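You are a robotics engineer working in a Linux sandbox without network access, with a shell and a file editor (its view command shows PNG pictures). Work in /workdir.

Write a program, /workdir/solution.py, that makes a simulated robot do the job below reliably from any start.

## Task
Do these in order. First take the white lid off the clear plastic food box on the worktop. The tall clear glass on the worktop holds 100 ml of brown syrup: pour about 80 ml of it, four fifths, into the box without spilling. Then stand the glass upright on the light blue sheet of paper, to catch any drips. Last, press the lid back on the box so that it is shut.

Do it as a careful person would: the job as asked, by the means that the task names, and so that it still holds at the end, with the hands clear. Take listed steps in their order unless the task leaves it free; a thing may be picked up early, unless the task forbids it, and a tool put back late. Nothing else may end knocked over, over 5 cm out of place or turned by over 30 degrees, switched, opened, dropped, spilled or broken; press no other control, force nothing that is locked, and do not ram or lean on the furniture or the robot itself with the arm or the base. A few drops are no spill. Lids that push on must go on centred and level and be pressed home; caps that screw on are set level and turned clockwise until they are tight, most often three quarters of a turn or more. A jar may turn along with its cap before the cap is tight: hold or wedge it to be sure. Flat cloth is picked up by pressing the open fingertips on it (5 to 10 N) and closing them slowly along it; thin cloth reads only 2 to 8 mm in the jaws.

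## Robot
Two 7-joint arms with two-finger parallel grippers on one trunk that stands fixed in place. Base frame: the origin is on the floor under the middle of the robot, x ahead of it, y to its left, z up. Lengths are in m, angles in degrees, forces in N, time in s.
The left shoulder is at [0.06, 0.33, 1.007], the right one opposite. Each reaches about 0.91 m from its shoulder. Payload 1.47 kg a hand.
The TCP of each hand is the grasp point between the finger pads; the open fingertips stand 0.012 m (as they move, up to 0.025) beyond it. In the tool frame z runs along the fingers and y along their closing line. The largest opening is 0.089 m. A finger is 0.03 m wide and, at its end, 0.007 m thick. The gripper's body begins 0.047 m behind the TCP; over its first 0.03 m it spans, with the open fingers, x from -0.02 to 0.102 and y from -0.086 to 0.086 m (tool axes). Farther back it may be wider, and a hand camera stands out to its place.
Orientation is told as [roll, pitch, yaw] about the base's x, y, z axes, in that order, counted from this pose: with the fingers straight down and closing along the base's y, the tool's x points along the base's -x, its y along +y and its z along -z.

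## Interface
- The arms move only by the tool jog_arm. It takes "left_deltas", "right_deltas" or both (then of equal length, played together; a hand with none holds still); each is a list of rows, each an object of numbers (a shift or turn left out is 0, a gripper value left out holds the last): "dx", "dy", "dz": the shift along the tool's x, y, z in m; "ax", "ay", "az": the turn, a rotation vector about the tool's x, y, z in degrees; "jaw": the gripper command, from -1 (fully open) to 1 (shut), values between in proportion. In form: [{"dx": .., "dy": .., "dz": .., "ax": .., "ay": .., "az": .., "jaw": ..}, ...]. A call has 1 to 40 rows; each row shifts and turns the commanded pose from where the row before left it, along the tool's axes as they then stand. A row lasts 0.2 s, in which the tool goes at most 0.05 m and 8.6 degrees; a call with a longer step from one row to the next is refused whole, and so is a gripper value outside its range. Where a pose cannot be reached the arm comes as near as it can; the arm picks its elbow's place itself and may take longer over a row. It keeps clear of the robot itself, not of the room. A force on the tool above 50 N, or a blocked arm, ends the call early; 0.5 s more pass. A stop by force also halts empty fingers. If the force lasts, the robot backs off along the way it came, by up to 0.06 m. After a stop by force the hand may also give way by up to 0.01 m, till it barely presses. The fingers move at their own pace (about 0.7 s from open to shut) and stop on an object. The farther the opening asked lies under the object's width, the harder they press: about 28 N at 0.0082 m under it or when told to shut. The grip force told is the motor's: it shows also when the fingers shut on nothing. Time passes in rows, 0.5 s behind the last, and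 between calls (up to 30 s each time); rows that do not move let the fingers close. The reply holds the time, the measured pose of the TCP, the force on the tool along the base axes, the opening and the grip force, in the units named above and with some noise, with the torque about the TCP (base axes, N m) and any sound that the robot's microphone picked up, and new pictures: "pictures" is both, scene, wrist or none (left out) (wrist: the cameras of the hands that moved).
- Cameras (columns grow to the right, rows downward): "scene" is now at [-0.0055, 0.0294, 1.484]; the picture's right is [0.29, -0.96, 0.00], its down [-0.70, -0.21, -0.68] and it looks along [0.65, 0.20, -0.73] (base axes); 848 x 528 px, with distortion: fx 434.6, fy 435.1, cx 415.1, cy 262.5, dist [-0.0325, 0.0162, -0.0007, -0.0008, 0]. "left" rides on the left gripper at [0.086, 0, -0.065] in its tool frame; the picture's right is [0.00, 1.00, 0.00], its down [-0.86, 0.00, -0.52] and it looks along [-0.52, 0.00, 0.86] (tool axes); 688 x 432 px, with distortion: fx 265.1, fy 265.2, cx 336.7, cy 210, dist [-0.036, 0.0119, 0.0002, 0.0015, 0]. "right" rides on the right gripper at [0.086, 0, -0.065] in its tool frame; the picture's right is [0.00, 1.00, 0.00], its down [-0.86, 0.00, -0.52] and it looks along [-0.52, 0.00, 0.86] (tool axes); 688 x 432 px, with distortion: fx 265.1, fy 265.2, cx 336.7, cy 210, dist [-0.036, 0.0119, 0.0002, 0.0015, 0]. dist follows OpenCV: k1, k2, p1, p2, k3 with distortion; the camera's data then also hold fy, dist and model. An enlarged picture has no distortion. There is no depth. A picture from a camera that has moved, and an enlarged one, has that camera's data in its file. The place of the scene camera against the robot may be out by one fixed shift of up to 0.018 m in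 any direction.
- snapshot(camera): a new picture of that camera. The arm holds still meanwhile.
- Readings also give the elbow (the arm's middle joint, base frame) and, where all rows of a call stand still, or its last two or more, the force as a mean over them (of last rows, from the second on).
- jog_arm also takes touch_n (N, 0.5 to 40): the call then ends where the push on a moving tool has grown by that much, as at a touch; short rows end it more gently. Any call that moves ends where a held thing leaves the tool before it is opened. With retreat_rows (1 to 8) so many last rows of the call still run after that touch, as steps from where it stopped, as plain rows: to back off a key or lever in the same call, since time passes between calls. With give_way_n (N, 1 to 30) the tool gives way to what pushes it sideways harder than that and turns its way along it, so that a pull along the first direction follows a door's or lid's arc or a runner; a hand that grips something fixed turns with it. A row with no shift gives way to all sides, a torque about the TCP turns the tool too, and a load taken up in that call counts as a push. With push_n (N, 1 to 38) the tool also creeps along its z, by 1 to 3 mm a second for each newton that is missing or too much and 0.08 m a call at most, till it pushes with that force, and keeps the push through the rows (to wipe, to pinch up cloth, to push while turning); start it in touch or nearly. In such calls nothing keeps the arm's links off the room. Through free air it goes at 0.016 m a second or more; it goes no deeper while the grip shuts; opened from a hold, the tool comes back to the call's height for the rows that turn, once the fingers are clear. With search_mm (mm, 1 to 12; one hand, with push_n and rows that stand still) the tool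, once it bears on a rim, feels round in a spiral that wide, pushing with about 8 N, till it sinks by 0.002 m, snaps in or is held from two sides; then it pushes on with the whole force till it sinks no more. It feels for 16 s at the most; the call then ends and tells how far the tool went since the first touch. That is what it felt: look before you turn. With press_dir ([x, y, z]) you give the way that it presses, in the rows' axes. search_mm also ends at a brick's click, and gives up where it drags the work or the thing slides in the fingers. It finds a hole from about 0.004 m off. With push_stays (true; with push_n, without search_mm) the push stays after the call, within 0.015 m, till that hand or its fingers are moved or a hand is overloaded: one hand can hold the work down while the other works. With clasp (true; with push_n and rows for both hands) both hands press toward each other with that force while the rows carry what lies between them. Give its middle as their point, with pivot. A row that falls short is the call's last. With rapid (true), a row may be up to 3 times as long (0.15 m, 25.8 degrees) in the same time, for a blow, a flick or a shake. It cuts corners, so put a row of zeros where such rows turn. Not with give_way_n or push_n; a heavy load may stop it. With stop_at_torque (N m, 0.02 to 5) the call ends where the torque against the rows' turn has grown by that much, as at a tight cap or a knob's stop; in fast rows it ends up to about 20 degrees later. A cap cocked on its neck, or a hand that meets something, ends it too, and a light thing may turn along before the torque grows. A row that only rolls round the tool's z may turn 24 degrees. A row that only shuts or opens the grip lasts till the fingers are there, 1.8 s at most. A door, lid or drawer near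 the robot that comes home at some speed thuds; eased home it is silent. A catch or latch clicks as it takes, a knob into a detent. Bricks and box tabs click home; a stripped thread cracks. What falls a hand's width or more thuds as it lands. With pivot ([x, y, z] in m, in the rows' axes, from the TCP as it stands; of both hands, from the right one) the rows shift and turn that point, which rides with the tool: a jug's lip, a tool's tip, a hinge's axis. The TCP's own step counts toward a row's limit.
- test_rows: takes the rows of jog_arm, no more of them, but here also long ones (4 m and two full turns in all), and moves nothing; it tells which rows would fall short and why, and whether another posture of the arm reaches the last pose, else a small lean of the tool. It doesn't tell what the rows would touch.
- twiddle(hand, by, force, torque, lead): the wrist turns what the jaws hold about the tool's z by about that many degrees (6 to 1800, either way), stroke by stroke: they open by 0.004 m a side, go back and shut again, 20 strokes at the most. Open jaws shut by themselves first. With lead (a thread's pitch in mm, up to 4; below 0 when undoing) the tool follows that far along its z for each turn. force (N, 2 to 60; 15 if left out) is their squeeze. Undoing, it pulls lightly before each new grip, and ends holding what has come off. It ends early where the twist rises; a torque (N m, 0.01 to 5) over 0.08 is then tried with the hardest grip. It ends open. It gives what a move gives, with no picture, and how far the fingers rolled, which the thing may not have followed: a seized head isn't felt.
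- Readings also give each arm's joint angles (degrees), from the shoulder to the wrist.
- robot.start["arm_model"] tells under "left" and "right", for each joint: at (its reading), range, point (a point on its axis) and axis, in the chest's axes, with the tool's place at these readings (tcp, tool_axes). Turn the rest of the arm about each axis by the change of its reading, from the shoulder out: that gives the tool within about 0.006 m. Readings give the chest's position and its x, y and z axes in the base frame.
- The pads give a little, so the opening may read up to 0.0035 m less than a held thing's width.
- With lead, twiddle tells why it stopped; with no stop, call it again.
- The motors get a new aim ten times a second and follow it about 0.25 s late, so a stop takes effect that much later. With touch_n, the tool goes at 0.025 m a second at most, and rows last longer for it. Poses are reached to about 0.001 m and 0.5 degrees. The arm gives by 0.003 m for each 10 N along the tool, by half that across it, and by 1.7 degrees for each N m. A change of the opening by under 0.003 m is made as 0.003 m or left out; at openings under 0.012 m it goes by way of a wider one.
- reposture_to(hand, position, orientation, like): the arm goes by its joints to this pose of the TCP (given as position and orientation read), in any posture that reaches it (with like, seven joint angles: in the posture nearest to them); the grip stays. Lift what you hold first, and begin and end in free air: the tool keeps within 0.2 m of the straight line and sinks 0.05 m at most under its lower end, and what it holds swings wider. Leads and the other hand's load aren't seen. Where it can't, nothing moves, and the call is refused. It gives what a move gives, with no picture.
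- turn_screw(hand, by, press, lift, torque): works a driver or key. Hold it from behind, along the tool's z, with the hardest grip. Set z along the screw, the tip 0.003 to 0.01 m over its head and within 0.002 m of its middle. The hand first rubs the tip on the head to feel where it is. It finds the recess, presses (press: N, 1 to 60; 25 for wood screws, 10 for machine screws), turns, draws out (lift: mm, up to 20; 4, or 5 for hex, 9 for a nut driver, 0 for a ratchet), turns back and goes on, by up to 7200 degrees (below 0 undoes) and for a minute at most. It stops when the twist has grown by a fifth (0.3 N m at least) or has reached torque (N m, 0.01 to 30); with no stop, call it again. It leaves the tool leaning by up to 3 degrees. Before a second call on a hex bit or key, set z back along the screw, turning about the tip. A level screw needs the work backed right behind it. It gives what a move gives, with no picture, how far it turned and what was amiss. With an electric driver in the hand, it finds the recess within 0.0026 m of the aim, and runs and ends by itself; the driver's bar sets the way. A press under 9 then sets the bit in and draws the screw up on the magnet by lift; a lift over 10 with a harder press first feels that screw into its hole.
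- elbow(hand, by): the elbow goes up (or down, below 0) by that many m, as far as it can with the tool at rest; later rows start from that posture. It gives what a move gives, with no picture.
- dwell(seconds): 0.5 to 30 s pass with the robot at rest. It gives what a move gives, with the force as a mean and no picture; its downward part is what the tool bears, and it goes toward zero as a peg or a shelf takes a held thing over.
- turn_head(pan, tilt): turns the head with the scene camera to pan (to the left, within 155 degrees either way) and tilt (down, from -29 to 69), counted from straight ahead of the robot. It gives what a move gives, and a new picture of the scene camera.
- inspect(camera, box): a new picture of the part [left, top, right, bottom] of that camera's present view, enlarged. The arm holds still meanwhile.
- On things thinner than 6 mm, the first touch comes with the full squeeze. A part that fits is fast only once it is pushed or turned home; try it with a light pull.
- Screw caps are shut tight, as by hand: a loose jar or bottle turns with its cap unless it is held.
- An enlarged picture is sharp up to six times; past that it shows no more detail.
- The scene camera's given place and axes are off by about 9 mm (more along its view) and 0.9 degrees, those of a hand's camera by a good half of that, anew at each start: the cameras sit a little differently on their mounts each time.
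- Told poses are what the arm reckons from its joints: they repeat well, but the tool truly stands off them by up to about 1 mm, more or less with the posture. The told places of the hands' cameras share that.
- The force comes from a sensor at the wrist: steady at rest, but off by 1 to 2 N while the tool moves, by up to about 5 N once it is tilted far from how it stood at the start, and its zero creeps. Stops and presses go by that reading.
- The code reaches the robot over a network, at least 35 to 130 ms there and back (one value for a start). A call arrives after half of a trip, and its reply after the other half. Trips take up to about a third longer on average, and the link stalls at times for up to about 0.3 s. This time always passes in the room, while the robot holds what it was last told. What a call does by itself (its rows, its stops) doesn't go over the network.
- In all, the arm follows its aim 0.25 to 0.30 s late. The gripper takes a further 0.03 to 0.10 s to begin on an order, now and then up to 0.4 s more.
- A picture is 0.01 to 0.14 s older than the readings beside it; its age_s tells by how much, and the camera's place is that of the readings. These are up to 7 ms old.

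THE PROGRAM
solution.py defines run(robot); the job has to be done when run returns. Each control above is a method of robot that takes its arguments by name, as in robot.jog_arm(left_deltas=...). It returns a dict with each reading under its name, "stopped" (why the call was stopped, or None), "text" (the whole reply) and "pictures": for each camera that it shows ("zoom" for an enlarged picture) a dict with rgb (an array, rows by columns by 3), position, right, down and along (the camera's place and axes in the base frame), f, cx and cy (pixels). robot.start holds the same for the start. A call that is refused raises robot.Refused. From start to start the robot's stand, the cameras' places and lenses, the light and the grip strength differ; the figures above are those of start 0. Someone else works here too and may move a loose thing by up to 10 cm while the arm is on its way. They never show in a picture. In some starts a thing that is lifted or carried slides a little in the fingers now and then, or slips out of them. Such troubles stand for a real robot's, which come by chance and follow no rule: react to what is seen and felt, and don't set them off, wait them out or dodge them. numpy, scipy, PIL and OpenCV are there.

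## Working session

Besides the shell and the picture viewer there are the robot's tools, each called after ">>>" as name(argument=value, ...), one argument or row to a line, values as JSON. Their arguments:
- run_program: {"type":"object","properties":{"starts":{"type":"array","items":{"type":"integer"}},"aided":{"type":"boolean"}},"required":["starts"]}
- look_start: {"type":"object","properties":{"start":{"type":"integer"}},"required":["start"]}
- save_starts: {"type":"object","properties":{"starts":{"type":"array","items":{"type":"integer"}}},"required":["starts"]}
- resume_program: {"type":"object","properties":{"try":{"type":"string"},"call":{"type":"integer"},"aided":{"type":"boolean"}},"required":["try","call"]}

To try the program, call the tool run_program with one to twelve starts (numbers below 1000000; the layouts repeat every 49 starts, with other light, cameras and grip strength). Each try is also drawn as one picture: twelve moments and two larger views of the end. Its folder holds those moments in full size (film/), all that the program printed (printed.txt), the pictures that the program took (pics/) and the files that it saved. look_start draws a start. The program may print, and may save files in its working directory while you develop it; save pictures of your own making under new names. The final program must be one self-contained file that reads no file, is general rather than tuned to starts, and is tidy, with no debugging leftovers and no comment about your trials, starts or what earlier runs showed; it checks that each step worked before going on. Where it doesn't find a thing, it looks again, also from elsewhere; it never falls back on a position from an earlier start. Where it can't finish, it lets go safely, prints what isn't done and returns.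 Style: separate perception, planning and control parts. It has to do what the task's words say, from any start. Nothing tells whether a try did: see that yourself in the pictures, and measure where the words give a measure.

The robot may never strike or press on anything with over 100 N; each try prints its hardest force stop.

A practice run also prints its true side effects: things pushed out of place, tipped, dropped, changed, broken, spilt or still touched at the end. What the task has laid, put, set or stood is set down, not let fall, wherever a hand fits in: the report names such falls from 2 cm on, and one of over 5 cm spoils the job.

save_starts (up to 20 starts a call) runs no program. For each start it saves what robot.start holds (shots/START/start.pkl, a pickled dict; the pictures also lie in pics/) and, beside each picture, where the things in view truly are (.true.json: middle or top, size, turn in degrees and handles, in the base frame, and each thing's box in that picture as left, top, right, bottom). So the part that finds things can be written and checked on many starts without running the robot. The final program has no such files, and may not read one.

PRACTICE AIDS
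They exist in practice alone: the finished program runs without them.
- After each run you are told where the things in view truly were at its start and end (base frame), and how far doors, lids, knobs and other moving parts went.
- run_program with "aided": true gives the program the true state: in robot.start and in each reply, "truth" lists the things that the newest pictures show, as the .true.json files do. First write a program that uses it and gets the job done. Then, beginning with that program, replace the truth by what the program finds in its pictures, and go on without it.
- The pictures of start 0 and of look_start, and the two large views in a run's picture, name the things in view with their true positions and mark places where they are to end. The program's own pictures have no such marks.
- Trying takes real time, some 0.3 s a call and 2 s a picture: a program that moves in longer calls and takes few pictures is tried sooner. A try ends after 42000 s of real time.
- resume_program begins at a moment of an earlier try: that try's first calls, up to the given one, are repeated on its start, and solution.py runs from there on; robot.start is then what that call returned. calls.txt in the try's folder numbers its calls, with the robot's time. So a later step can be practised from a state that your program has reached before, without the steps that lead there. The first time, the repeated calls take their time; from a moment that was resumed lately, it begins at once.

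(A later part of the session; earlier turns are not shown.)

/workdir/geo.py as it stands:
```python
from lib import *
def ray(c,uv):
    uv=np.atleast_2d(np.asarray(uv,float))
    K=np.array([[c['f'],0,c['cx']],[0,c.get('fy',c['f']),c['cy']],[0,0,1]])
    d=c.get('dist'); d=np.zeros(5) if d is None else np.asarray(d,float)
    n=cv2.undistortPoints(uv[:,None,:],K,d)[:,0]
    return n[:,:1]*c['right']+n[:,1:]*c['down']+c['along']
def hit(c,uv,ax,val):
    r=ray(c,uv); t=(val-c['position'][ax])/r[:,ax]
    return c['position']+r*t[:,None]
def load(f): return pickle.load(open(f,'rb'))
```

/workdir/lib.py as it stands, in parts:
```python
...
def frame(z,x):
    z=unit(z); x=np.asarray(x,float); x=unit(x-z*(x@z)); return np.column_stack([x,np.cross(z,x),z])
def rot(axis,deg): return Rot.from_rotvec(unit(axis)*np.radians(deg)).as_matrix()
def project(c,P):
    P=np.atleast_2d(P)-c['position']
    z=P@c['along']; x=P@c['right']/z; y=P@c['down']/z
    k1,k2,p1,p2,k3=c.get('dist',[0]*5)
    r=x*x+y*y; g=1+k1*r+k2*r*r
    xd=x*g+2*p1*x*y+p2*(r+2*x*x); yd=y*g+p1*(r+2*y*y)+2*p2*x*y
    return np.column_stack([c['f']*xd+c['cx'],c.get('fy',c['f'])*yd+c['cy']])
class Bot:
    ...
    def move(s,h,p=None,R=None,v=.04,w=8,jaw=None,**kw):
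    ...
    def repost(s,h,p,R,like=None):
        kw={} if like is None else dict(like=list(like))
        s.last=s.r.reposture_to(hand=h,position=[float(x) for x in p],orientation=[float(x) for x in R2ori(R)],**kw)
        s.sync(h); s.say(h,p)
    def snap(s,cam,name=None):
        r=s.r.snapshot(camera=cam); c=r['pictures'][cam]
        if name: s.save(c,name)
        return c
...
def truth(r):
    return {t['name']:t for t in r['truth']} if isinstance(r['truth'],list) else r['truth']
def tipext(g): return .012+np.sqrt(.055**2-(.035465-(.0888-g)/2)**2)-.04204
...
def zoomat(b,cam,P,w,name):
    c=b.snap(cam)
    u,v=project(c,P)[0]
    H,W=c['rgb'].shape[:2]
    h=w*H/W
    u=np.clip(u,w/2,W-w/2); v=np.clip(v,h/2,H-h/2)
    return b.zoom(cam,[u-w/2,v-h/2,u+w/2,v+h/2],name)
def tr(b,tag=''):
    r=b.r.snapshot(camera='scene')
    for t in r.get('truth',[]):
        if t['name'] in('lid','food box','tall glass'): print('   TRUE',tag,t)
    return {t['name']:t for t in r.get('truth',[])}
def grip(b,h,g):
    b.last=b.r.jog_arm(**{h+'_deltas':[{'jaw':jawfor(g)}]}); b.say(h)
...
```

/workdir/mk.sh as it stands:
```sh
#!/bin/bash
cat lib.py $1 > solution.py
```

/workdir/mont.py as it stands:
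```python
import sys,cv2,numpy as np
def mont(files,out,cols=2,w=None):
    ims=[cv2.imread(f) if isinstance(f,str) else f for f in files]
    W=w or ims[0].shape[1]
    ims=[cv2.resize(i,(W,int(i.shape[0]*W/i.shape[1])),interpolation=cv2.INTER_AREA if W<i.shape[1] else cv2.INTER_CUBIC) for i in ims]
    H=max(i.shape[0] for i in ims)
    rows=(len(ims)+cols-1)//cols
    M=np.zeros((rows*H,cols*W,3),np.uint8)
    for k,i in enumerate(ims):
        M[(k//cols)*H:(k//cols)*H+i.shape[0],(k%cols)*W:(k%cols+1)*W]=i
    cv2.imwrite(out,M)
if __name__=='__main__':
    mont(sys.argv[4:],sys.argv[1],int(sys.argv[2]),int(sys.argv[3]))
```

```bash
cd /workdir/runs/011_start4; grep -v "joints allow" printed.txt | grep -v "tall glass" | sed "s/'size': [^]]*],//" | cut -c1-170 | head -82; python3 ../../mont.py /tmp/m.png 2 848 s*[0-9].png l3.png r3.png
```

```text
t=19.1 left pos [0.4651, 0.2051, 0.9657] ('err', [0.1, 0.0, 0.3]) ori [0.0, 69.9, 89.8] F [0.0, 0.1, -1.0] T [-0.05, 0.0, -0.01] gap 0.05 25.8 J [-10.2, 3.8, -3.8, 132.3,
t=19.1 right pos [0.4648, 0.0356, 0.9482] ('err', [0.2, 0.3, 0.4]) ori [0.0, 66.3, -89.9] F [-0.5, 1.1, 0.8] T [-0.26, -0.05, -0.04] gap 0.078 27.7 J [25.1, 7.9, -0.5, 12
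t=20.1 left pos [0.465, 0.2051, 0.9679] ('err', [0.0, 0.2, -0.5]) ori [0.0, 69.4, 89.9] F [0.7, 0.1, -3.3] T [0.16, 0.0, 0.0] gap 0.05 25.3 J [-10.1, 3.2, -3.8, 132.3, 66
RF [-0.4, 1.5, 3.1] [-0.1, -0.01, 0.04] [0.4651, 0.0355, 0.9487]
   TRUE  {'name': 'food box', 'centre': [0.465, 0.1, 0.956],  'yaw': -90.0, 'tilt': 1, 'foot_top_z': [0.925, 0.987]}
   TRUE  {'name': 'lid', 'centre': [0.465, 0.1, 0.985],  'yaw': -90.0, 'tilt': 1, 'foot_top_z': [0.976, 0.994]}
t=21.2 left pos [0.465, 0.2046, 0.9712] ('err', [0.0, -0.1, -0.2]) ori [0.1, 69.5, 89.9] F [0.1, 0.0, -3.0] T [0.18, -0.01, 0.01] gap 0.05 25.7 J [-10.1, 2.9, -3.7, 132.2
RF [-0.1, 1.6, 3.1] [-0.11, -0.02, 0.02] [0.4647, 0.0356, 0.9484]
   TRUE  {'name': 'food box', 'centre': [0.465, 0.1, 0.957],  'yaw': -90.0, 'tilt': 2, 'foot_top_z': [0.923, 0.99]}
   TRUE  {'name': 'lid', 'centre': [0.465, 0.099, 0.986],  'yaw': -90.0, 'tilt': 2, 'foot_top_z': [0.974, 0.997]}
t=22.5 left pos [0.4651, 0.2044, 0.9743] ('err', [0.1, -0.1, -0.1]) ori [-0.4, 70.0, 89.4] F [-0.4, 0.0, -3.2] T [0.16, -0.01, 0.1] gap 0.05 25.1 J [-10.2, 2.7, -3.8, 132
RF [-0.6, 1.5, 3.5] [-0.18, -0.07, -0.05] [0.4649, 0.0355, 0.9485]
   TRUE  {'name': 'food box', 'centre': [0.465, 0.101, 0.958],  'yaw': -90.0, 'tilt': 3, 'foot_top_z': [0.922, 0.993]}
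   TRUE  {'name': 'lid', 'centre': [0.465, 0.099, 0.987],  'yaw': -90.0, 'tilt': 3, 'foot_top_z': [0.973, 1.001]}
t=23.5 left pos [0.4647, 0.2044, 0.9765] ('err', [-0.3, 0.1, -0.9]) ori [-0.4, 70.1, 89.4] F [0.2, -0.5, -3.3] T [0.17, 0.04, -0.04] gap 0.05 25.2 J [-10.2, 2.5, -3.8, 13
RF [-0.3, 1.9, 3.4] [-0.16, -0.07, -0.03] [0.4647, 0.0358, 0.9485]
   TRUE  {'name': 'food box', 'centre': [0.465, 0.101, 0.959],  'yaw': -90.0, 'tilt': 5, 'foot_top_z': [0.922, 0.996]}
   TRUE  {'name': 'lid', 'centre': [0.464, 0.098, 0.988],  'yaw': -90.0, 'tilt': 5, 'foot_top_z': [0.973, 1.003]}
t=24.9 left pos [0.4647, 0.2044, 0.9795] ('err', [-0.3, 0.3, -0.9]) ori [-0.4, 70.1, 89.4] F [-0.1, -1.1, -3.3] T [0.19, 0.03, -0.01] gap 0.05 24.3 J [-10.2, 2.1, -3.8, 1
RF [-0.1, 2.8, 3.6] [-0.18, -0.06, -0.03] [0.4646, 0.036, 0.9485]
   TRUE  {'name': 'food box', 'centre': [0.464, 0.101, 0.96],  'yaw': -90.0, 'tilt': 6, 'foot_top_z': [0.922, 0.998]}
   TRUE  {'name': 'lid', 'centre': [0.464, 0.098, 0.989],  'yaw': -90.0, 'tilt': 6, 'foot_top_z': [0.972, 1.006]}
t=26.1 left pos [0.4653, 0.2035, 0.9825] ('err', [0.3, -0.4, -0.9]) ori [-0.3, 70.1, 89.4] F [-0.5, -1.6, -3.5] T [0.18, 0.03, -0.08] gap 0.05 25.4 J [-10.2, 1.9, -3.8, 1
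RF [0.2, 3.3, 3.8] [-0.2, -0.05, -0.08] [0.4649, 0.036, 0.9485]
   TRUE  {'name': 'food box', 'centre': [0.465, 0.101, 0.961],  'yaw': -90.0, 'tilt': 7, 'foot_top_z': [0.921, 1.001]}
   TRUE  {'name': 'lid', 'centre': [0.465, 0.097, 0.99],  'yaw': -90.0, 'tilt': 7, 'foot_top_z': [0.971, 1.009]}
t=27.1 left pos [0.465, 0.203, 0.9855] ('err', [0.0, -0.7, -0.9]) ori [-0.4, 70.0, 89.4] F [-0.3, -1.6, -3.6] T [0.17, 0.02, -0.04] gap 0.05 25.5 J [-10.1, 1.5, -3.8, 131
RF [-0.2, 3.2, 3.7] [-0.18, -0.07, -0.1] [0.4648, 0.036, 0.9484]
   TRUE  {'name': 'food box', 'centre': [0.465, 0.101, 0.962],  'yaw': -90.0, 'tilt': 8, 'foot_top_z': [0.92, 1.004]}
   TRUE  {'name': 'lid', 'centre': [0.465, 0.097, 0.991],  'yaw': -90.0, 'tilt': 8, 'foot_top_z': [0.97, 1.012]}
t=28.2 left pos [0.4646, 0.2032, 0.9881] ('err', [-0.4, -0.3, -1.3]) ori [-0.4, 70.0, 89.4] F [-0.2, -2.6, -3.9] T [0.16, 0.01, 0.01] gap 0.05 24.9 J [-10.2, 1.1, -3.8, 1
RF [-0.4, 4.1, 3.9] [-0.2, -0.06, -0.09] [0.4645, 0.0366, 0.9486]
   TRUE  {'name': 'food box', 'centre': [0.464, 0.102, 0.963],  'yaw': -90.0, 'tilt': 9, 'foot_top_z': [0.92, 1.007]}
   TRUE  {'name': 'lid', 'centre': [0.464, 0.097, 0.992],  'yaw': -90.0, 'tilt': 9, 'foot_top_z': [0.97, 1.014]}
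t=29.4 left pos [0.4643, 0.2026, 0.9913] ('err', [-0.7, -0.7, -1.1]) ori [-0.3, 70.0, 89.5] F [-0.1, -2.8, -3.9] T [0.18, 0.01, -0.01] gap 0.05 24.9 J [-10.2, 0.7, -3.8, 
RF [-0.6, 4.4, 4.2] [-0.2, -0.07, -0.13] [0.4645, 0.0368, 0.9488]
   TRUE  {'name': 'food box', 'centre': [0.464, 0.102, 0.965],  'yaw': -90.0, 'tilt': 11, 'foot_top_z': [0.92, 1.01]}
   TRUE  {'name': 'lid', 'centre': [0.464, 0.096, 0.993],  'yaw': -90.0, 'tilt': 11, 'foot_top_z': [0.969, 1.017]}
t=30.4 left pos [0.4644, 0.2022, 0.9938] ('err', [-0.6, -0.9, -1.6]) ori [-0.4, 70.0, 89.4] F [-0.1, -3.1, -3.8] T [0.22, 0.02, -0.01] gap 0.05 25.2 J [-10.1, 0.4, -3.7, 
RF [-0.6, 4.4, 4.2] [-0.22, -0.07, -0.12] [0.4644, 0.0368, 0.9488]
   TRUE  {'name': 'food box', 'centre': [0.464, 0.102, 0.966],  'yaw': -90.0, 'tilt': 12, 'foot_top_z': [0.92, 1.012]}
   TRUE  {'name': 'lid', 'centre': [0.464, 0.096, 0.994],  'yaw': -90.0, 'tilt': 12, 'foot_top_z': [0.969, 1.02]}
t=31.5 left pos [0.4645, 0.2015, 0.9971] ('err', [-0.5, -1.4, -1.3]) ori [-0.4, 70.0, 89.4] F [0.0, -3.3, -4.0] T [0.23, 0.01, 0.03] gap 0.05 25.3 J [-10.1, 0.0, -3.7, 13
RF [-0.6, 4.7, 4.3] [-0.21, -0.07, -0.12] [0.4645, 0.037, 0.9488]
   TRUE  {'name': 'food box', 'centre': [0.464, 0.102, 0.967],  'yaw': -90.0, 'tilt': 13, 'foot_top_z': [0.919, 1.015]}
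   TRUE  {'name': 'lid', 'centre': [0.464, 0.095, 0.995],  'yaw': -90.0, 'tilt': 13, 'foot_top_z': [0.968, 1.023]}
t=32.6 left pos [0.4646, 0.2012, 0.9993] ('err', [-0.4, -1.5, -2.1]) ori [-0.3, 70.0, 89.5] F [-0.3, -3.9, -4.4] T [0.22, -0.01, 0.01] gap 0.05 25.4 J [-10.1, -0.1, -3.7,
RF [-0.3, 5.3, 4.7] [-0.22, -0.04, -0.16] [0.4644, 0.0373, 0.9492]
   TRUE  {'name': 'food box', 'centre': [0.464, 0.102, 0.968],  'yaw': -90.0, 'tilt': 14, 'foot_top_z': [0.919, 1.017]}
   TRUE  {'name': 'lid', 'centre': [0.464, 0.095, 0.997],  'yaw': -90.0, 'tilt': 14, 'foot_top_z': [0.968, 1.025]}
t=33.8 left pos [0.4642, 0.2009, 1.0023] ('err', [-0.8, -1.6, -2.1]) ori [-0.3, 70.0, 89.5] F [-0.3, -4.6, -4.4] T [0.26, -0.01, 0.04] gap 0.05 25.2 J [-10.1, -0.5, -3.7,
RF [-0.5, 5.8, 4.8] [-0.21, -0.04, -0.15] [0.4642, 0.0378, 0.9494]
   TRUE  {'name': 'food box', 'centre': [0.464, 0.102, 0.97],  'yaw': -90.0, 'tilt': 15, 'foot_top_z': [0.919, 1.02]}
   TRUE  {'name': 'lid', 'centre': [0.464, 0.095, 0.998],  'yaw': -90.0, 'tilt': 15, 'foot_top_z': [0.967, 1.028]}
t=34.9 left pos [0.464, 0.2005, 1.005] ('err', [-1.0, -1.8, -2.4]) ori [-0.3, 70.0, 89.5] F [0.1, -4.5, -5.0] T [0.19, -0.01, 0.03] gap 0.05 25.1 J [-10.0, -0.9, -3.6, 13
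RF [-0.6, 6.1, 5.2] [-0.23, -0.04, -0.14] [0.4641, 0.0381, 0.9494]
   TRUE  {'name': 'food box', 'centre': [0.464, 0.102, 0.971],  'yaw': -90.0, 'tilt': 16, 'foot_top_z': [0.919, 1.023]}
   TRUE  {'name': 'lid', 'centre': [0.464, 0.094, 0.999],  'yaw': -90.0, 'tilt': 16, 'foot_top_z': [0.967, 1.031]}
t=36.0 left pos [0.4638, 0.1997, 1.0076] ('err', [-1.2, -2.4, -2.8]) ori [-0.3, 70.0, 89.5] F [0.2, -4.7, -4.9] T [0.24, -0.01, 0.05] gap 0.05 25.8 J [-10.0, -1.2, -3.6, 
RF [-0.8, 6.5, 5.4] [-0.24, -0.06, -0.16] [0.464, 0.0384, 0.9496]
   TRUE  {'name': 'food box', 'centre': [0.464, 0.102, 0.972],  'yaw': -90.0, 'tilt': 17, 'foot_top_z': [0.919, 1.025]}
   TRUE  {'name': 'lid', 'centre': [0.464, 0.094, 1.0],  'yaw': -90.0, 'tilt': 17, 'foot_top_z': [0.966, 1.033]}
t=37.0 left pos [0.4637, 0.1995, 1.0101] ('err', [-1.3, -2.4, -3.3]) ori [-0.2, 70.0, 89.5] F [0.0, -5.9, -5.3] T [0.27, -0.02, 0.08] gap 0.05 25.0 J [-10.0, -1.5, -3.6, 
RF [-0.5, 7.1, 5.8] [-0.26, -0.04, -0.14] [0.4643, 0.0387, 0.9498]
   TRUE  {'name': 'food box', 'centre': [0.464, 0.103, 0.973],  'yaw': -90.0, 'tilt': 18, 'foot_top_z': [0.919, 1.028]}
   TRUE  {'name': 'lid', 'centre': [0.464, 0.093, 1.001],  'yaw': -90.0, 'tilt': 18, 'foot_top_z': [0.966, 1.036]}
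```

View /tmp/m.png

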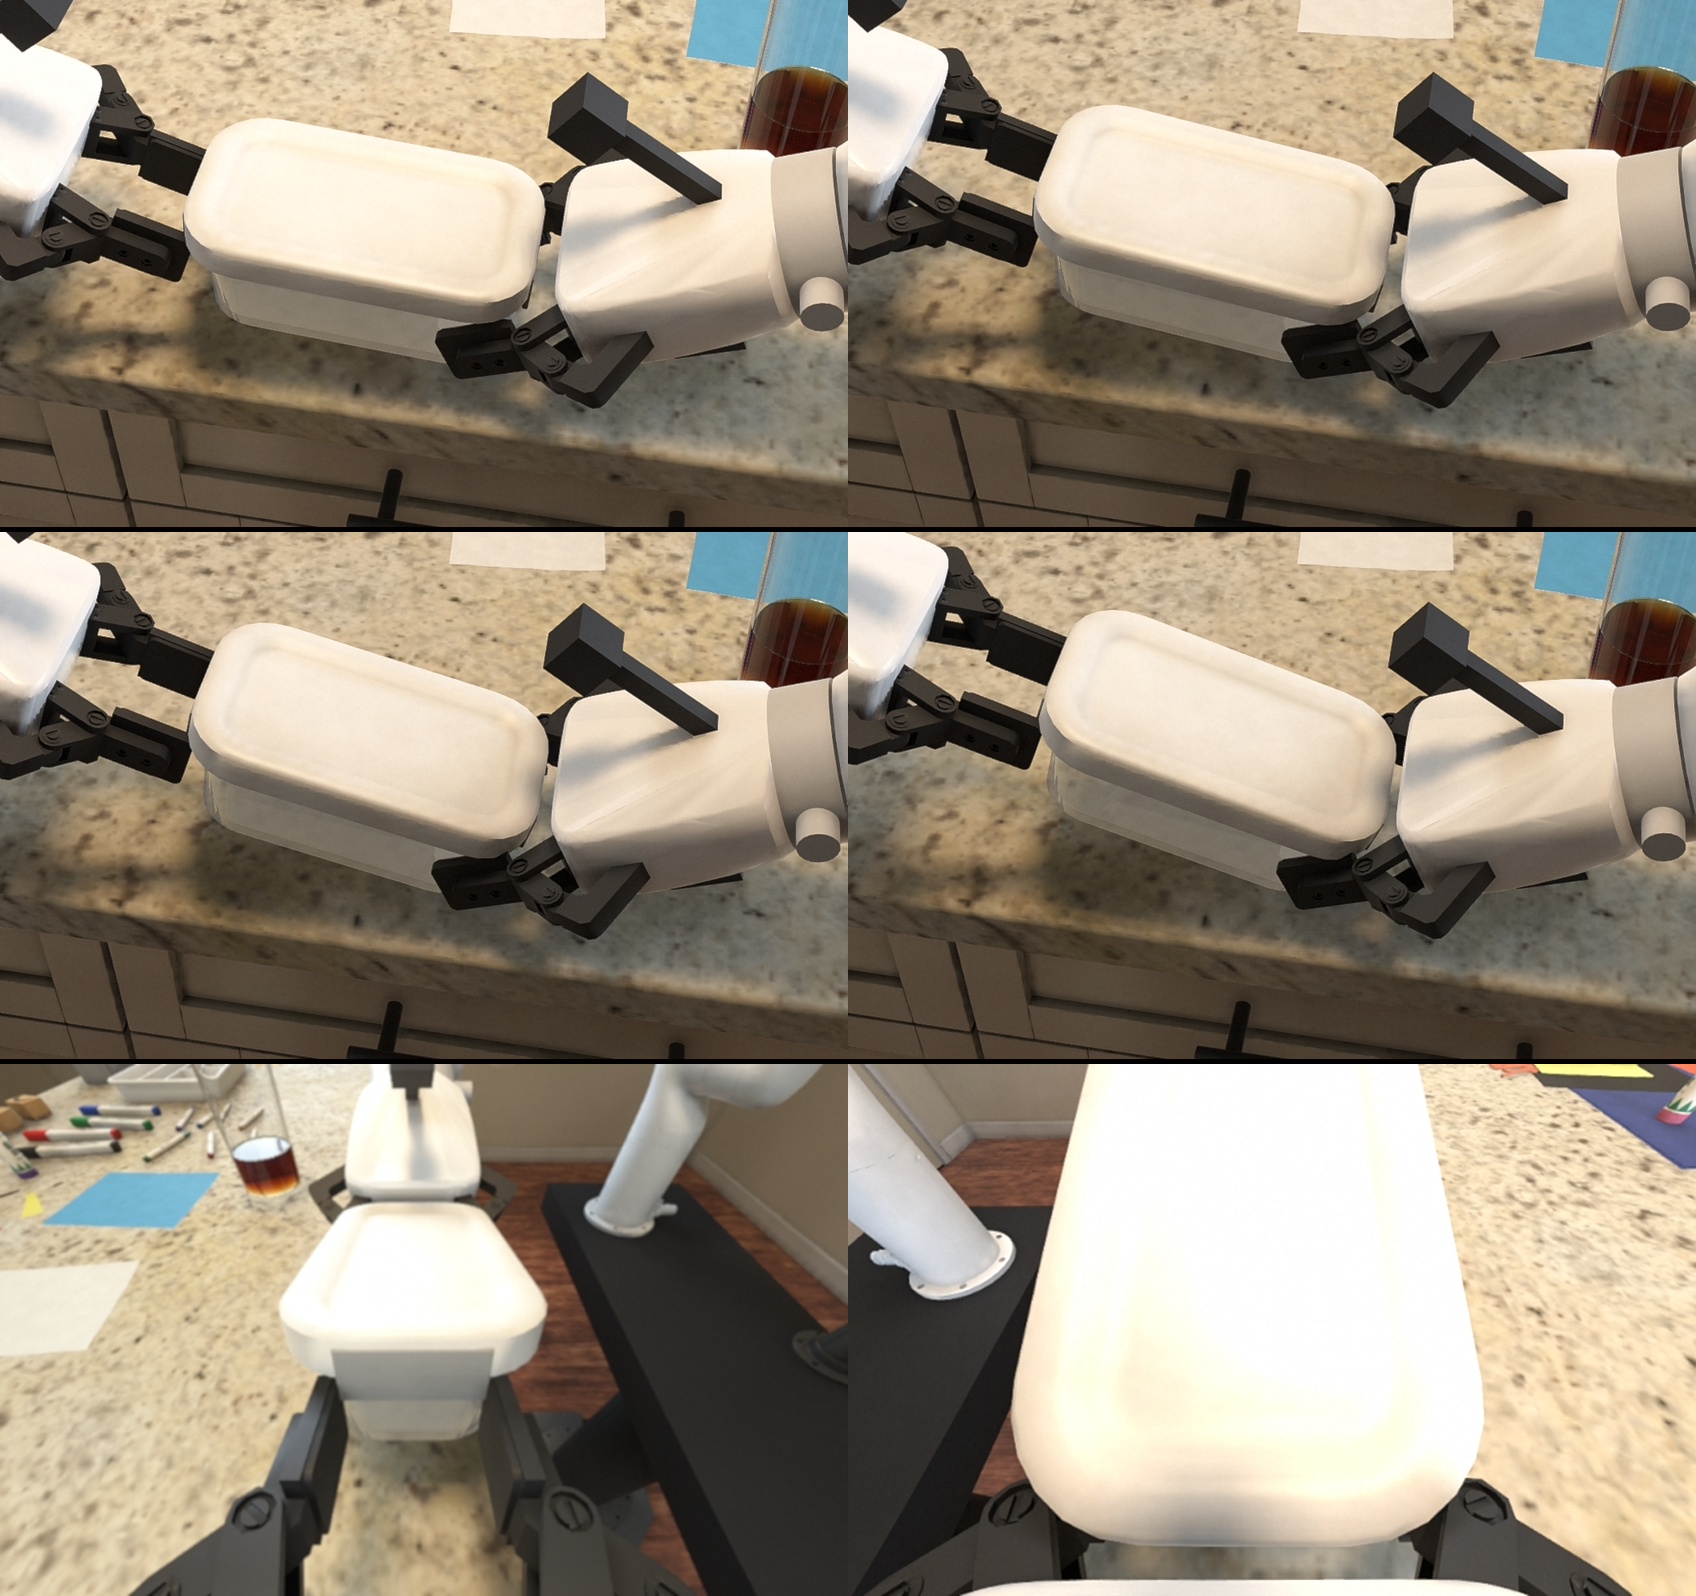

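```bash
cd /workdir; tail -1 runs/011_start4/calls.txt; cat > e6.py <<'E'
def run(robot):
    b=Bot(robot)
    L=np.array([.465,.1,.973])
    p0=b.p['left'].copy()
    piv=np.array([.465,.036,.95])
    for k in range(1,17):
        b.move('left',piv+rot([1,0,0],1.3*k)@(p0-piv),rot([1,0,0],1.3)@b.R['left'],v=.004)
        print('RF',b.last['right_force'],b.last['right_wrist_torque'],b.last['right_position'])
        tr(b)
        if k%4==0: zoomat(b,'scene',L+[0,.0,0],200,f's{k:02d}')
        if abs(b.last['left_force'][2])>30: break
    b.snap('left','l3');b.snap('right','r3')
E
./mk.sh e6.py
```

```text
58 37.4 s snapshot
```

>>> resume_program(
  try="011_start4",
  call=58,
  aided=true,
)

```text
start 4: the program ran to its end; ended at 52 s after 42 calls; force stops 0; side effects: food box was pushed out of place; food box is still touched; food box/cap is still touched; picture: runs/012_start4/film.png
truly, at the start (base frame, m): food box middle [0.465, 0.1, 0.944], turned -90.0 degrees; tall glass middle [0.62, -0.12, 0.989], turned -90.0 degrees; craft paper middle [0.785, -0.12, 0.914], its own corners [[0.713, -0.058, 0.914], [0.705, -0.172, 0.916], [0.857, -0.182, 0.914], [0.864, -0.069, 0.914]], 100% lying open; lid middle [0.465, 0.1, 0.973], turned -90.0 degrees
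truly, at the end (base frame, m): food box middle [0.465, 0.1, 0.973], turned -90.0 degrees; tall glass middle [0.62, -0.12, 0.989], turned -90.0 degrees; craft paper middle [0.785, -0.12, 0.914], its own corners [[0.713, -0.058, 0.914], [0.705, -0.172, 0.916], [0.857, -0.182, 0.914], [0.864, -0.069, 0.914]], 100% lying open; lid middle [0.465, 0.074, 1.02], turned -90.0 degrees; middle cupboard drawer middle [0.693, 0.0, 0.79], slid to 0.0 (shut 0.0, open 0.575); note paper middle [0.785, 0.05, 0.914], its own corners [[0.711, 0.094, 0.914], [0.72, -0.006, 0.916], [0.859, 0.006, 0.914], [0.85, 0.106, 0.914]], 100% lying open; crayon middle [0.75, -0.255, 0.918], turned -69.0 degrees; glue middle [0.855, 0.347, 0.984], slid to 0.008 (shut 0.0, open 0.02); glue stick middle [0.855, 0.347, 0.957], turned -142.0 degrees; crayon middle [0.808, -0.25, 0.918], turned -104.0 degrees
truly, parts that move: middle cupboard drawer slides from 0 (shut) to 575 (open) mm: 0 at the start, 0 to 0 on the way, 0 at the end; top left drawer unit drawer slides from 0 (shut) to 575 (open) mm: 0 at the start, 0 to 0 on the way, 0 at the end; glue stick knob turns from 0 (shut) to 1800 (open) degrees: 720 at the start, 720 to 720 on the way, 720 at the end; glue slides from 0 (shut) to 20 (open) mm: 8 at the start, 8 to 8 on the way, 8 at the end
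14, 1.064]}
   TRUE  {'name': 'lid', 'centre': [0.465, 0.079, 1.017], 'size': [0.17, 0.098, 0.017], 'yaw': -90.0, 'tilt': 35, 'foot_top_z': [0.961, 1.073]}
t=50.3 left pos [0.4654, 0.1751, 1.0594] ('err', [1.7, 2.9, 1.1]) ori [0.2, 52.4, 90.0] F [-0.1, 0.1, -0.4] T [0.03, 0.0, -0.01] gap 0.05 25.6 J [-13.7, -11.7, 8.8, 125.9, 55.1, 79.9, -112.9] stop None
    ["left joints allow a turn about the tool's z of: [60.0, -290.0]"]
RF [-0.4, 1.3, 0.6] [-0.32, -0.04, -0.04] [0.4647, 0.0356, 0.9475]
   TRUE  {'name': 'food box', 'centre': [0.464, 0.099, 0.973], 'size': [0.162, 0.09, 0.061], 'yaw': -90.0, 'tilt': 21, 'foot_top_z': [0.916, 1.03]}
   TRUE  {'name': 'tall glass', 'centre': [0.62, -0.12, 0.989], 'size': [0.064, 0.062, 0.15], 'yaw': -90.0, 'tilt': 0, 'foot_top_z': [0.914, 1.064]}
   TRUE  {'name': 'lid', 'centre': [0.465, 0.077, 1.018], 'size': [0.17, 0.098, 0.017], 'yaw': -90.0, 'tilt': 36, 'foot_top_z': [0.961, 1.075]}
t=51.2 left pos [0.4649, 0.1729, 1.0628] ('err', [1.2, 3.2, 1.5]) ori [-0.4, 50.9, 89.5] F [0.1, 0.2, -0.5] T [-0.01, 0.01, -0.02] gap 0.05 24.8 J [-13.4, -12.4, 9.4, 125.6, 54.1, 79.3, -111.8] stop None
    ["left joints allow a turn about the tool's z of: [60.0, -290.0]"]
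RF [-0.6, 1.3, 0.4] [-0.3, -0.05, -0.05] [0.4647, 0.0357, 0.9474]
   TRUE  {'name': 'food box', 'centre': [0.464, 0.099, 0.973], 'size': [0.162, 0.09, 0.061], 'yaw': -90.0, 'tilt': 21, 'foot_top_z': [0.916, 1.03]}
   TRUE  {'name': 'tall glass', 'centre': [0.62, -0.12, 0.989], 'size': [0.064, 0.062, 0.15], 'yaw': -90.0, 'tilt': 0, 'foot_top_z': [0.914, 1.064]}
   TRUE  {'name': 'lid', 'centre': [0.465, 0.076, 1.019], 'size': [0.17, 0.098, 0.017], 'yaw': -90.0, 'tilt': 37, 'foot_top_z': [0.961, 1.078]}
t=52.1 left pos [0.4654, 0.1699, 1.0657] ('err', [1.7, 2.7, 1.4]) ori [0.1, 49.6, 90.0] F [-0.7, -0.4, 0.6] T [-0.06, 0.06, -0.16] gap 0.05 25.3 J [-13.2, -12.7, 10.0, 124.9, 53.0, 79.0, -110.0] stop None
    ["left joints allow a turn about the tool's z of: [60.0, -290.0]"]
RF [0.1, 1.6, -0.4] [-0.28, -0.01, -0.04] [0.4648, 0.0354, 0.9473]
   TRUE  {'name': 'food box', 'centre': [0.465, 0.099, 0.973], 'size': [0.162, 0.09, 0.061], 'yaw': -90.0, 'tilt': 21, 'foot_top_z': [0.916, 1.03]}
   TRUE  {'name': 'tall glass', 'centre': [0.62, -0.12, 0.989], 'size': [0.064, 0.062, 0.15], 'yaw': -90.0, 'tilt': 0, 'foot_top_z': [0.914, 1.064]}
   TRUE  {'name': 'lid', 'centre': [0.465, 0.074, 1.02], 'size': [0.17, 0.098, 0.017], 'yaw': -90.0, 'tilt': 39, 'foot_top_z': [0.96, 1.08]}
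```

```bash
cd /workdir/runs/012_start4; grep -v "joints allow" printed.txt | grep -v "tall glass" | sed "s/'size': [^]]*],//" | cut -c1-150 | head -82; python3 ../../mont.py /tmp/m.png 2 700 s*[0-9].png 
```

```text
t=38.2 left pos [0.4646, 0.1976, 1.0144] ('err', [0.9, -0.2, 0.4]) ori [0.2, 68.7, 89.9] F [-0.4, -5.8, -5.0] T [0.22, -0.06, 0.03] gap 0.05 25.7 J [-
RF [-0.2, 6.8, 5.4] [-0.18, 0.03, -0.2] [0.4642, 0.0386, 0.9495]
   TRUE  {'name': 'food box', 'centre': [0.464, 0.102, 0.975],  'yaw': -90.0, 'tilt': 20, 'foot_top_z': [0.918, 1.031]}
   TRUE  {'name': 'lid', 'centre': [0.464, 0.092, 1.002],  'yaw': -90.0, 'tilt': 20, 'foot_top_z': [0.965, 1.039]}
t=39.0 left pos [0.4644, 0.1968, 1.0174] ('err', [0.7, 0.5, -0.2]) ori [0.2, 67.6, 89.9] F [0.2, -5.8, -5.6] T [0.21, -0.06, -0.01] gap 0.05 25.2 J [-
RF [-0.6, 7.2, 5.4] [-0.2, 0.01, -0.17] [0.4641, 0.0388, 0.9496]
   TRUE  {'name': 'food box', 'centre': [0.464, 0.102, 0.976],  'yaw': -90.0, 'tilt': 21, 'foot_top_z': [0.918, 1.033]}
   TRUE  {'name': 'lid', 'centre': [0.464, 0.092, 1.003],  'yaw': -90.0, 'tilt': 21, 'foot_top_z': [0.964, 1.041]}
t=40.0 left pos [0.464, 0.1953, 1.0212] ('err', [0.3, 0.6, -0.1]) ori [-0.1, 66.2, 89.7] F [0.1, -5.4, -5.1] T [0.26, -0.03, 0.01] gap 0.05 25.3 J [-9
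RF [-0.3, 6.9, 5.6] [-0.2, -0.01, -0.13] [0.4642, 0.0386, 0.9498]
   TRUE  {'name': 'food box', 'centre': [0.464, 0.102, 0.977],  'yaw': -90.0, 'tilt': 23, 'foot_top_z': [0.918, 1.037]}
   TRUE  {'name': 'lid', 'centre': [0.464, 0.09, 1.004],  'yaw': -90.0, 'tilt': 23, 'foot_top_z': [0.964, 1.045]}
t=41.0 left pos [0.4642, 0.193, 1.0249] ('err', [0.5, -0.1, 0.1]) ori [0.3, 64.7, 90.0] F [-0.7, -5.2, -5.8] T [0.22, -0.08, 0.0] gap 0.05 25.3 J [-8.
RF [0.2, 6.1, 5.1] [-0.18, 0.06, -0.02] [0.464, 0.0382, 0.9495]
   TRUE  {'name': 'food box', 'centre': [0.464, 0.101, 0.978],  'yaw': -90.0, 'tilt': 24, 'foot_top_z': [0.917, 1.039]}
   TRUE  {'name': 'lid', 'centre': [0.464, 0.089, 1.005],  'yaw': -90.0, 'tilt': 24, 'foot_top_z': [0.962, 1.048]}
t=42.1 left pos [0.464, 0.1914, 1.0283] ('err', [0.3, 0.1, -0.1]) ori [-0.2, 63.5, 89.6] F [-0.1, -4.9, -5.1] T [0.18, 0.01, 0.06] gap 0.05 25.5 J [-8
RF [-0.4, 6.1, 5.2] [-0.19, -0.05, -0.1] [0.4641, 0.0382, 0.9495]
   TRUE  {'name': 'food box', 'centre': [0.464, 0.1, 0.98],  'yaw': -90.0, 'tilt': 26, 'foot_top_z': [0.917, 1.042]}
   TRUE  {'name': 'lid', 'centre': [0.464, 0.088, 1.006],  'yaw': -90.0, 'tilt': 26, 'foot_top_z': [0.961, 1.05]}
t=42.9 left pos [0.4639, 0.1902, 1.0316] ('err', [0.2, 0.7, -0.3]) ori [0.2, 62.3, 90.0] F [-0.3, -5.1, -4.9] T [0.17, -0.04, 0.01] gap 0.05 25.3 J [-
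RF [-0.1, 6.6, 5.2] [-0.16, 0.03, -0.12] [0.4641, 0.0382, 0.9497]
   TRUE  {'name': 'food box', 'centre': [0.464, 0.1, 0.981],  'yaw': -90.0, 'tilt': 27, 'foot_top_z': [0.917, 1.045]}
   TRUE  {'name': 'lid', 'centre': [0.464, 0.087, 1.007],  'yaw': -90.0, 'tilt': 27, 'foot_top_z': [0.961, 1.053]}
t=43.8 left pos [0.464, 0.1885, 1.0344] ('err', [0.3, 0.9, -1.0]) ori [0.1, 61.1, 89.8] F [-0.3, -4.2, -5.1] T [0.25, -0.03, 0.03] gap 0.05 25.1 J [-1
RF [-0.1, 6.2, 5.6] [-0.17, 0.01, -0.14] [0.4641, 0.0381, 0.9499]
   TRUE  {'name': 'food box', 'centre': [0.464, 0.099, 0.982],  'yaw': -90.0, 'tilt': 28, 'foot_top_z': [0.917, 1.047]}
   TRUE  {'name': 'lid', 'centre': [0.464, 0.085, 1.008],  'yaw': -90.0, 'tilt': 28, 'foot_top_z': [0.96, 1.055]}
t=44.6 left pos [0.4642, 0.1868, 1.0381] ('err', [0.5, 1.2, -0.7]) ori [-0.1, 59.7, 89.7] F [-0.1, -4.7, -5.5] T [0.07, -0.03, 0.06] gap 0.05 25.3 J [
RF [-0.5, 6.4, 5.6] [-0.09, -0.03, -0.12] [0.4642, 0.0384, 0.9501]
   TRUE  {'name': 'food box', 'centre': [0.464, 0.099, 0.983],  'yaw': -90.0, 'tilt': 30, 'foot_top_z': [0.917, 1.05]}
   TRUE  {'name': 'lid', 'centre': [0.464, 0.085, 1.009],  'yaw': -90.0, 'tilt': 30, 'foot_top_z': [0.959, 1.058]}
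t=45.6 left pos [0.4641, 0.1849, 1.0411] ('err', [0.4, 1.3, -1.0]) ori [0.3, 58.6, 90.0] F [0.5, -4.1, -6.0] T [0.08, -0.12, 0.03] gap 0.05 25.0 J [-1
RF [-0.9, 5.6, 6.0] [0.04, 0.04, -0.07] [0.4643, 0.038, 0.9503]
   TRUE  {'name': 'food box', 'centre': [0.464, 0.098, 0.985],  'yaw': -90.0, 'tilt': 31, 'foot_top_z': [0.917, 1.052]}
   TRUE  {'name': 'lid', 'centre': [0.464, 0.083, 1.01],  'yaw': -90.0, 'tilt': 31, 'foot_top_z': [0.959, 1.06]}
t=46.5 left pos [0.4643, 0.1829, 1.0445] ('err', [0.6, 1.4, -1.0]) ori [-0.1, 57.4, 89.7] F [0.5, -3.6, -6.7] T [0.05, -0.03, 0.03] gap 0.05 25.1 J [-
RF [-0.9, 4.8, 6.5] [0.22, -0.05, -0.07] [0.465, 0.0378, 0.951]
   TRUE  {'name': 'food box', 'centre': [0.464, 0.097, 0.986],  'yaw': -90.0, 'tilt': 32, 'foot_top_z': [0.918, 1.055]}
   TRUE  {'name': 'lid', 'centre': [0.464, 0.082, 1.011],  'yaw': -90.0, 'tilt': 32, 'foot_top_z': [0.959, 1.063]}
t=47.5 left pos [0.4645, 0.1813, 1.0495] ('err', [0.8, 2.1, 0.8]) ori [0.3, 56.3, 90.2] F [-0.8, -1.3, -0.9] T [-0.06, 0.01, -0.11] gap 0.05 25.0 J [-
RF [0.3, 2.6, 0.9] [-0.36, 0.0, 0.0] [0.4647, 0.0357, 0.9472]
   TRUE  {'name': 'food box', 'centre': [0.465, 0.099, 0.973],  'yaw': -90.0, 'tilt': 21, 'foot_top_z': [0.916, 1.03]}
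   TRUE  {'name': 'lid', 'centre': [0.465, 0.081, 1.015],  'yaw': -90.0, 'tilt': 33, 'foot_top_z': [0.961, 1.068]}
t=48.4 left pos [0.4652, 0.1796, 1.0532] ('err', [1.5, 2.6, 1.2]) ori [0.0, 54.9, 89.6] F [-1.0, -1.1, -0.3] T [-0.14, 0.06, -0.12] gap 0.05 25.2 J [-
RF [0.7, 2.6, 0.6] [-0.37, 0.01, -0.06] [0.4649, 0.0359, 0.9475]
   TRUE  {'name': 'food box', 'centre': [0.465, 0.1, 0.973],  'yaw': -90.0, 'tilt': 21, 'foot_top_z': [0.916, 1.03]}
   TRUE  {'name': 'lid', 'centre': [0.465, 0.08, 1.016],  'yaw': -90.0, 'tilt': 34, 'foot_top_z': [0.962, 1.07]}
t=49.5 left pos [0.4647, 0.1776, 1.0567] ('err', [1.0, 3.0, 1.6]) ori [-0.2, 53.5, 89.8] F [-0.6, -0.2, -0.2] T [-0.08, 0.03, -0.07] gap 0.05 25.6 J [
RF [0.2, 1.8, 0.4] [-0.35, -0.01, -0.04] [0.4649, 0.0357, 0.9477]
   TRUE  {'name': 'food box', 'centre': [0.465, 0.1, 0.973],  'yaw': -90.0, 'tilt': 21, 'foot_top_z': [0.916, 1.03]}
   TRUE  {'name': 'lid', 'centre': [0.465, 0.079, 1.017],  'yaw': -90.0, 'tilt': 35, 'foot_top_z': [0.961, 1.073]}
t=50.3 left pos [0.4654, 0.1751, 1.0594] ('err', [1.7, 2.9, 1.1]) ori [0.2, 52.4, 90.0] F [-0.1, 0.1, -0.4] T [0.03, 0.0, -0.01] gap 0.05 25.6 J [-13.
RF [-0.4, 1.3, 0.6] [-0.32, -0.04, -0.04] [0.4647, 0.0356, 0.9475]
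   TRUE  {'name': 'food box', 'centre': [0.464, 0.099, 0.973],  'yaw': -90.0, 'tilt': 21, 'foot_top_z': [0.916, 1.03]}
   TRUE  {'name': 'lid', 'centre': [0.465, 0.077, 1.018],  'yaw': -90.0, 'tilt': 36, 'foot_top_z': [0.961, 1.075]}
t=51.2 left pos [0.4649, 0.1729, 1.0628] ('err', [1.2, 3.2, 1.5]) ori [-0.4, 50.9, 89.5] F [0.1, 0.2, -0.5] T [-0.01, 0.01, -0.02] gap 0.05 24.8 J [-1
RF [-0.6, 1.3, 0.4] [-0.3, -0.05, -0.05] [0.4647, 0.0357, 0.9474]
   TRUE  {'name': 'food box', 'centre': [0.464, 0.099, 0.973],  'yaw': -90.0, 'tilt': 21, 'foot_top_z': [0.916, 1.03]}
   TRUE  {'name': 'lid', 'centre': [0.465, 0.076, 1.019],  'yaw': -90.0, 'tilt': 37, 'foot_top_z': [0.961, 1.078]}
t=52.1 left pos [0.4654, 0.1699, 1.0657] ('err', [1.7, 2.7, 1.4]) ori [0.1, 49.6, 90.0] F [-0.7, -0.4, 0.6] T [-0.06, 0.06, -0.16] gap 0.05 25.3 J [-1
RF [0.1, 1.6, -0.4] [-0.28, -0.01, -0.04] [0.4648, 0.0354, 0.9473]
   TRUE  {'name': 'food box', 'centre': [0.465, 0.099, 0.973],  'yaw': -90.0, 'tilt': 21, 'foot_top_z': [0.916, 1.03]}
   TRUE  {'name': 'lid', 'centre': [0.465, 0.074, 1.02],  'yaw': -90.0, 'tilt': 39, 'foot_top_z': [0.96, 1.08]}
```

View /tmp/m.png

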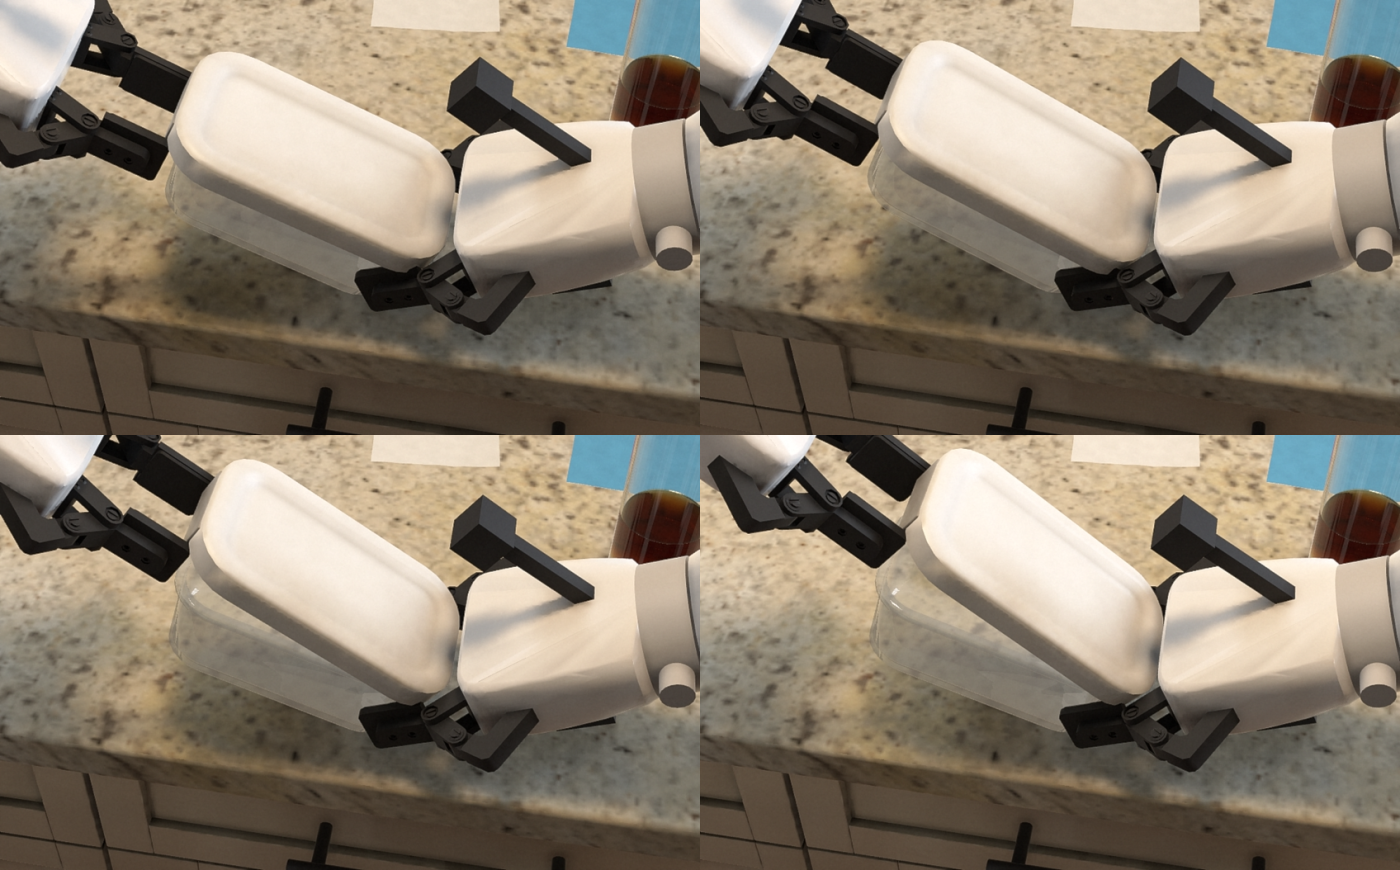

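```bash
cd /workdir; grep -i -E "sound|click|thud" runs/012_start4/printed.txt; python3 - <<'E'
from geo import *
np.set_printoptions(precision=4,suppress=True)
c=load('runs/006_start4/r0.pkl')
im=cv2.resize(c['rgb'][220:432,40:300,::-1],None,fx=4,fy=4,interpolation=cv2.INTER_CUBIC)
im=(255*(im/255.)**.5).astype(np.uint8)
cam=dict(c); cam.update(position=np.array([.086,0,-.065]),right=np.array([0,1.,0]),down=np.array([-.8557,0,-.5174]),along=np.array([-.5174,0,.8557]))
for x in np.arange(-.015,.0151,.015):
  for z in np.arange(-.04,.0151,.01):
    u,v=project(cam,[x,-.0444,z])[0]
    p=(int((u-40+.5)*4),int((v-220+.5)*4)); cv2.circle(im,p,3,(0,0,255),-1); cv2.putText(im,f'{x*1000:.0f},{z*1000:.0f}',p,0,.4,(0,255,0))
cv2.imwrite('/tmp/m.png',im)
E
```

```text
(no output)
```

View /tmp/m.png

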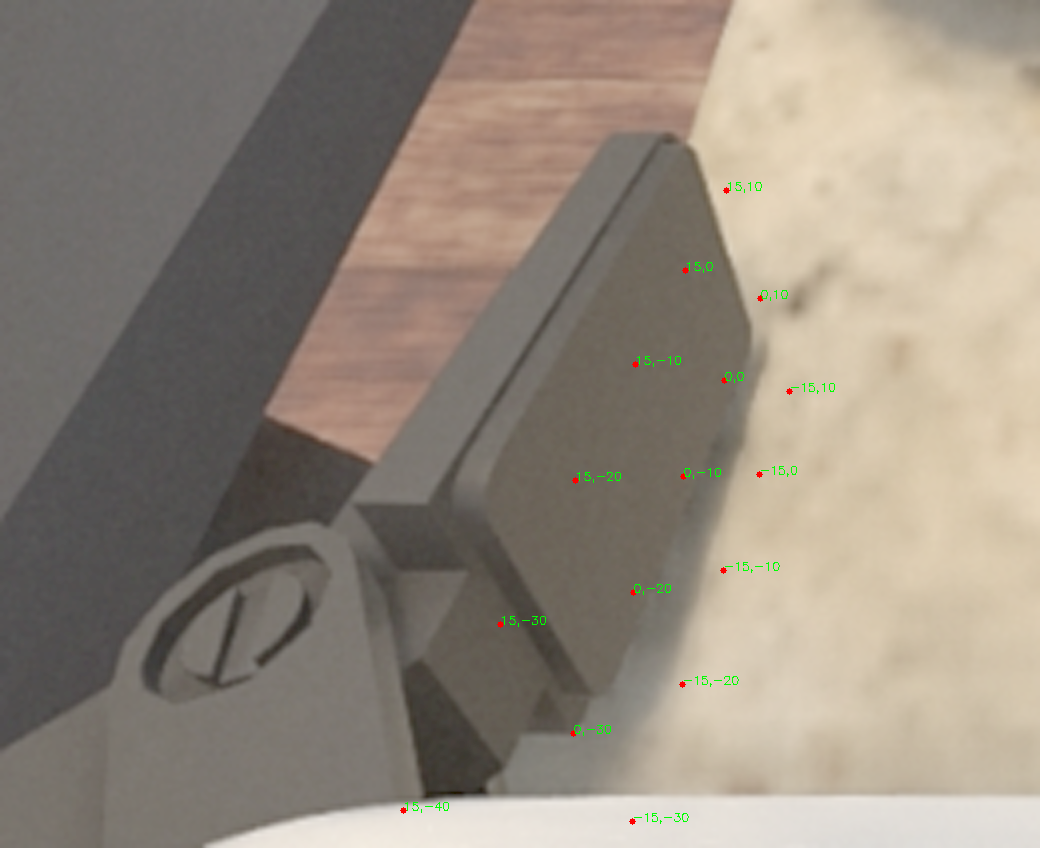

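```bash
cd /workdir; cat > e7.py <<'E'
def run(robot):
    b=Bot(robot)
    T=truth(robot.start)
    L=np.array(T['lid']['centre'])
    robot.turn_head(pan=10,tilt=48)
    a=np.radians(24)
    R=frame([0,np.cos(a),-np.sin(a)],[0,0,1])
    b.repost('right',L+[0,-.16,.1],R,like=[39,12,-15,129,97,62,-137])
    b.move('right',[L[0],L[1]-.13,.942],R)
    b.move('right',[L[0],L[1]-.062,.942],R,v=.008)
    grip(b,'right',0)
    tr(b)
    a=np.radians(20)
    R=frame([0,-np.cos(a),-np.sin(a)],[0,0,1])
    b.repost('left',L+[0,.2,.1],R,like=[-18,11,1,132,73,96,-145])
    grip(b,'left',.064)
    off=R@np.array([.015,0,tipext(.051)])
    tip=np.array([L[0],L[1]+.0785,.9620])
    b.move('left',tip-off+[0,.03,0])
    b.move('left',tip-off,v=.003)
    grip(b,'left',.0)
    tr(b)
    piv=np.array([L[0],L[1]-.056,.956]); p0=b.p['right'].copy(); Rr=b.R['right'].copy()
    for k in range(1,15):
        Q=rot([1,0,0],-2.5*k)
        b.move('right',piv+Q@(p0-piv),Q@Rr,w=2.5)
        print('LF',b.last['left_force'],b.last['left_wrist_torque'])
        tr(b)
        if k%7==0: zoomat(b,'scene',L,200,f's{k:02d}')
    for k in range(3):
        b.move('left',b.p['left']+[0,0,.012],v=.004)
        tr(b)
    zoomat(b,'scene',L,200,'s20')
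    b.snap('left','l3');b.snap('right','r3')
E
./mk.sh e7.py; cat > show.sh <<'E'
#!/bin/bash
grep -v "joints allow" $1/printed.txt | grep -v "${3:-tall glass}" | sed "s/'size': [^]]*],//; s/'name': //; s/'centre': //; s/'foot_top_z'://" | cut -c1-${2:-150}
E
chmod +x show.sh
```

```text
(no output)
```

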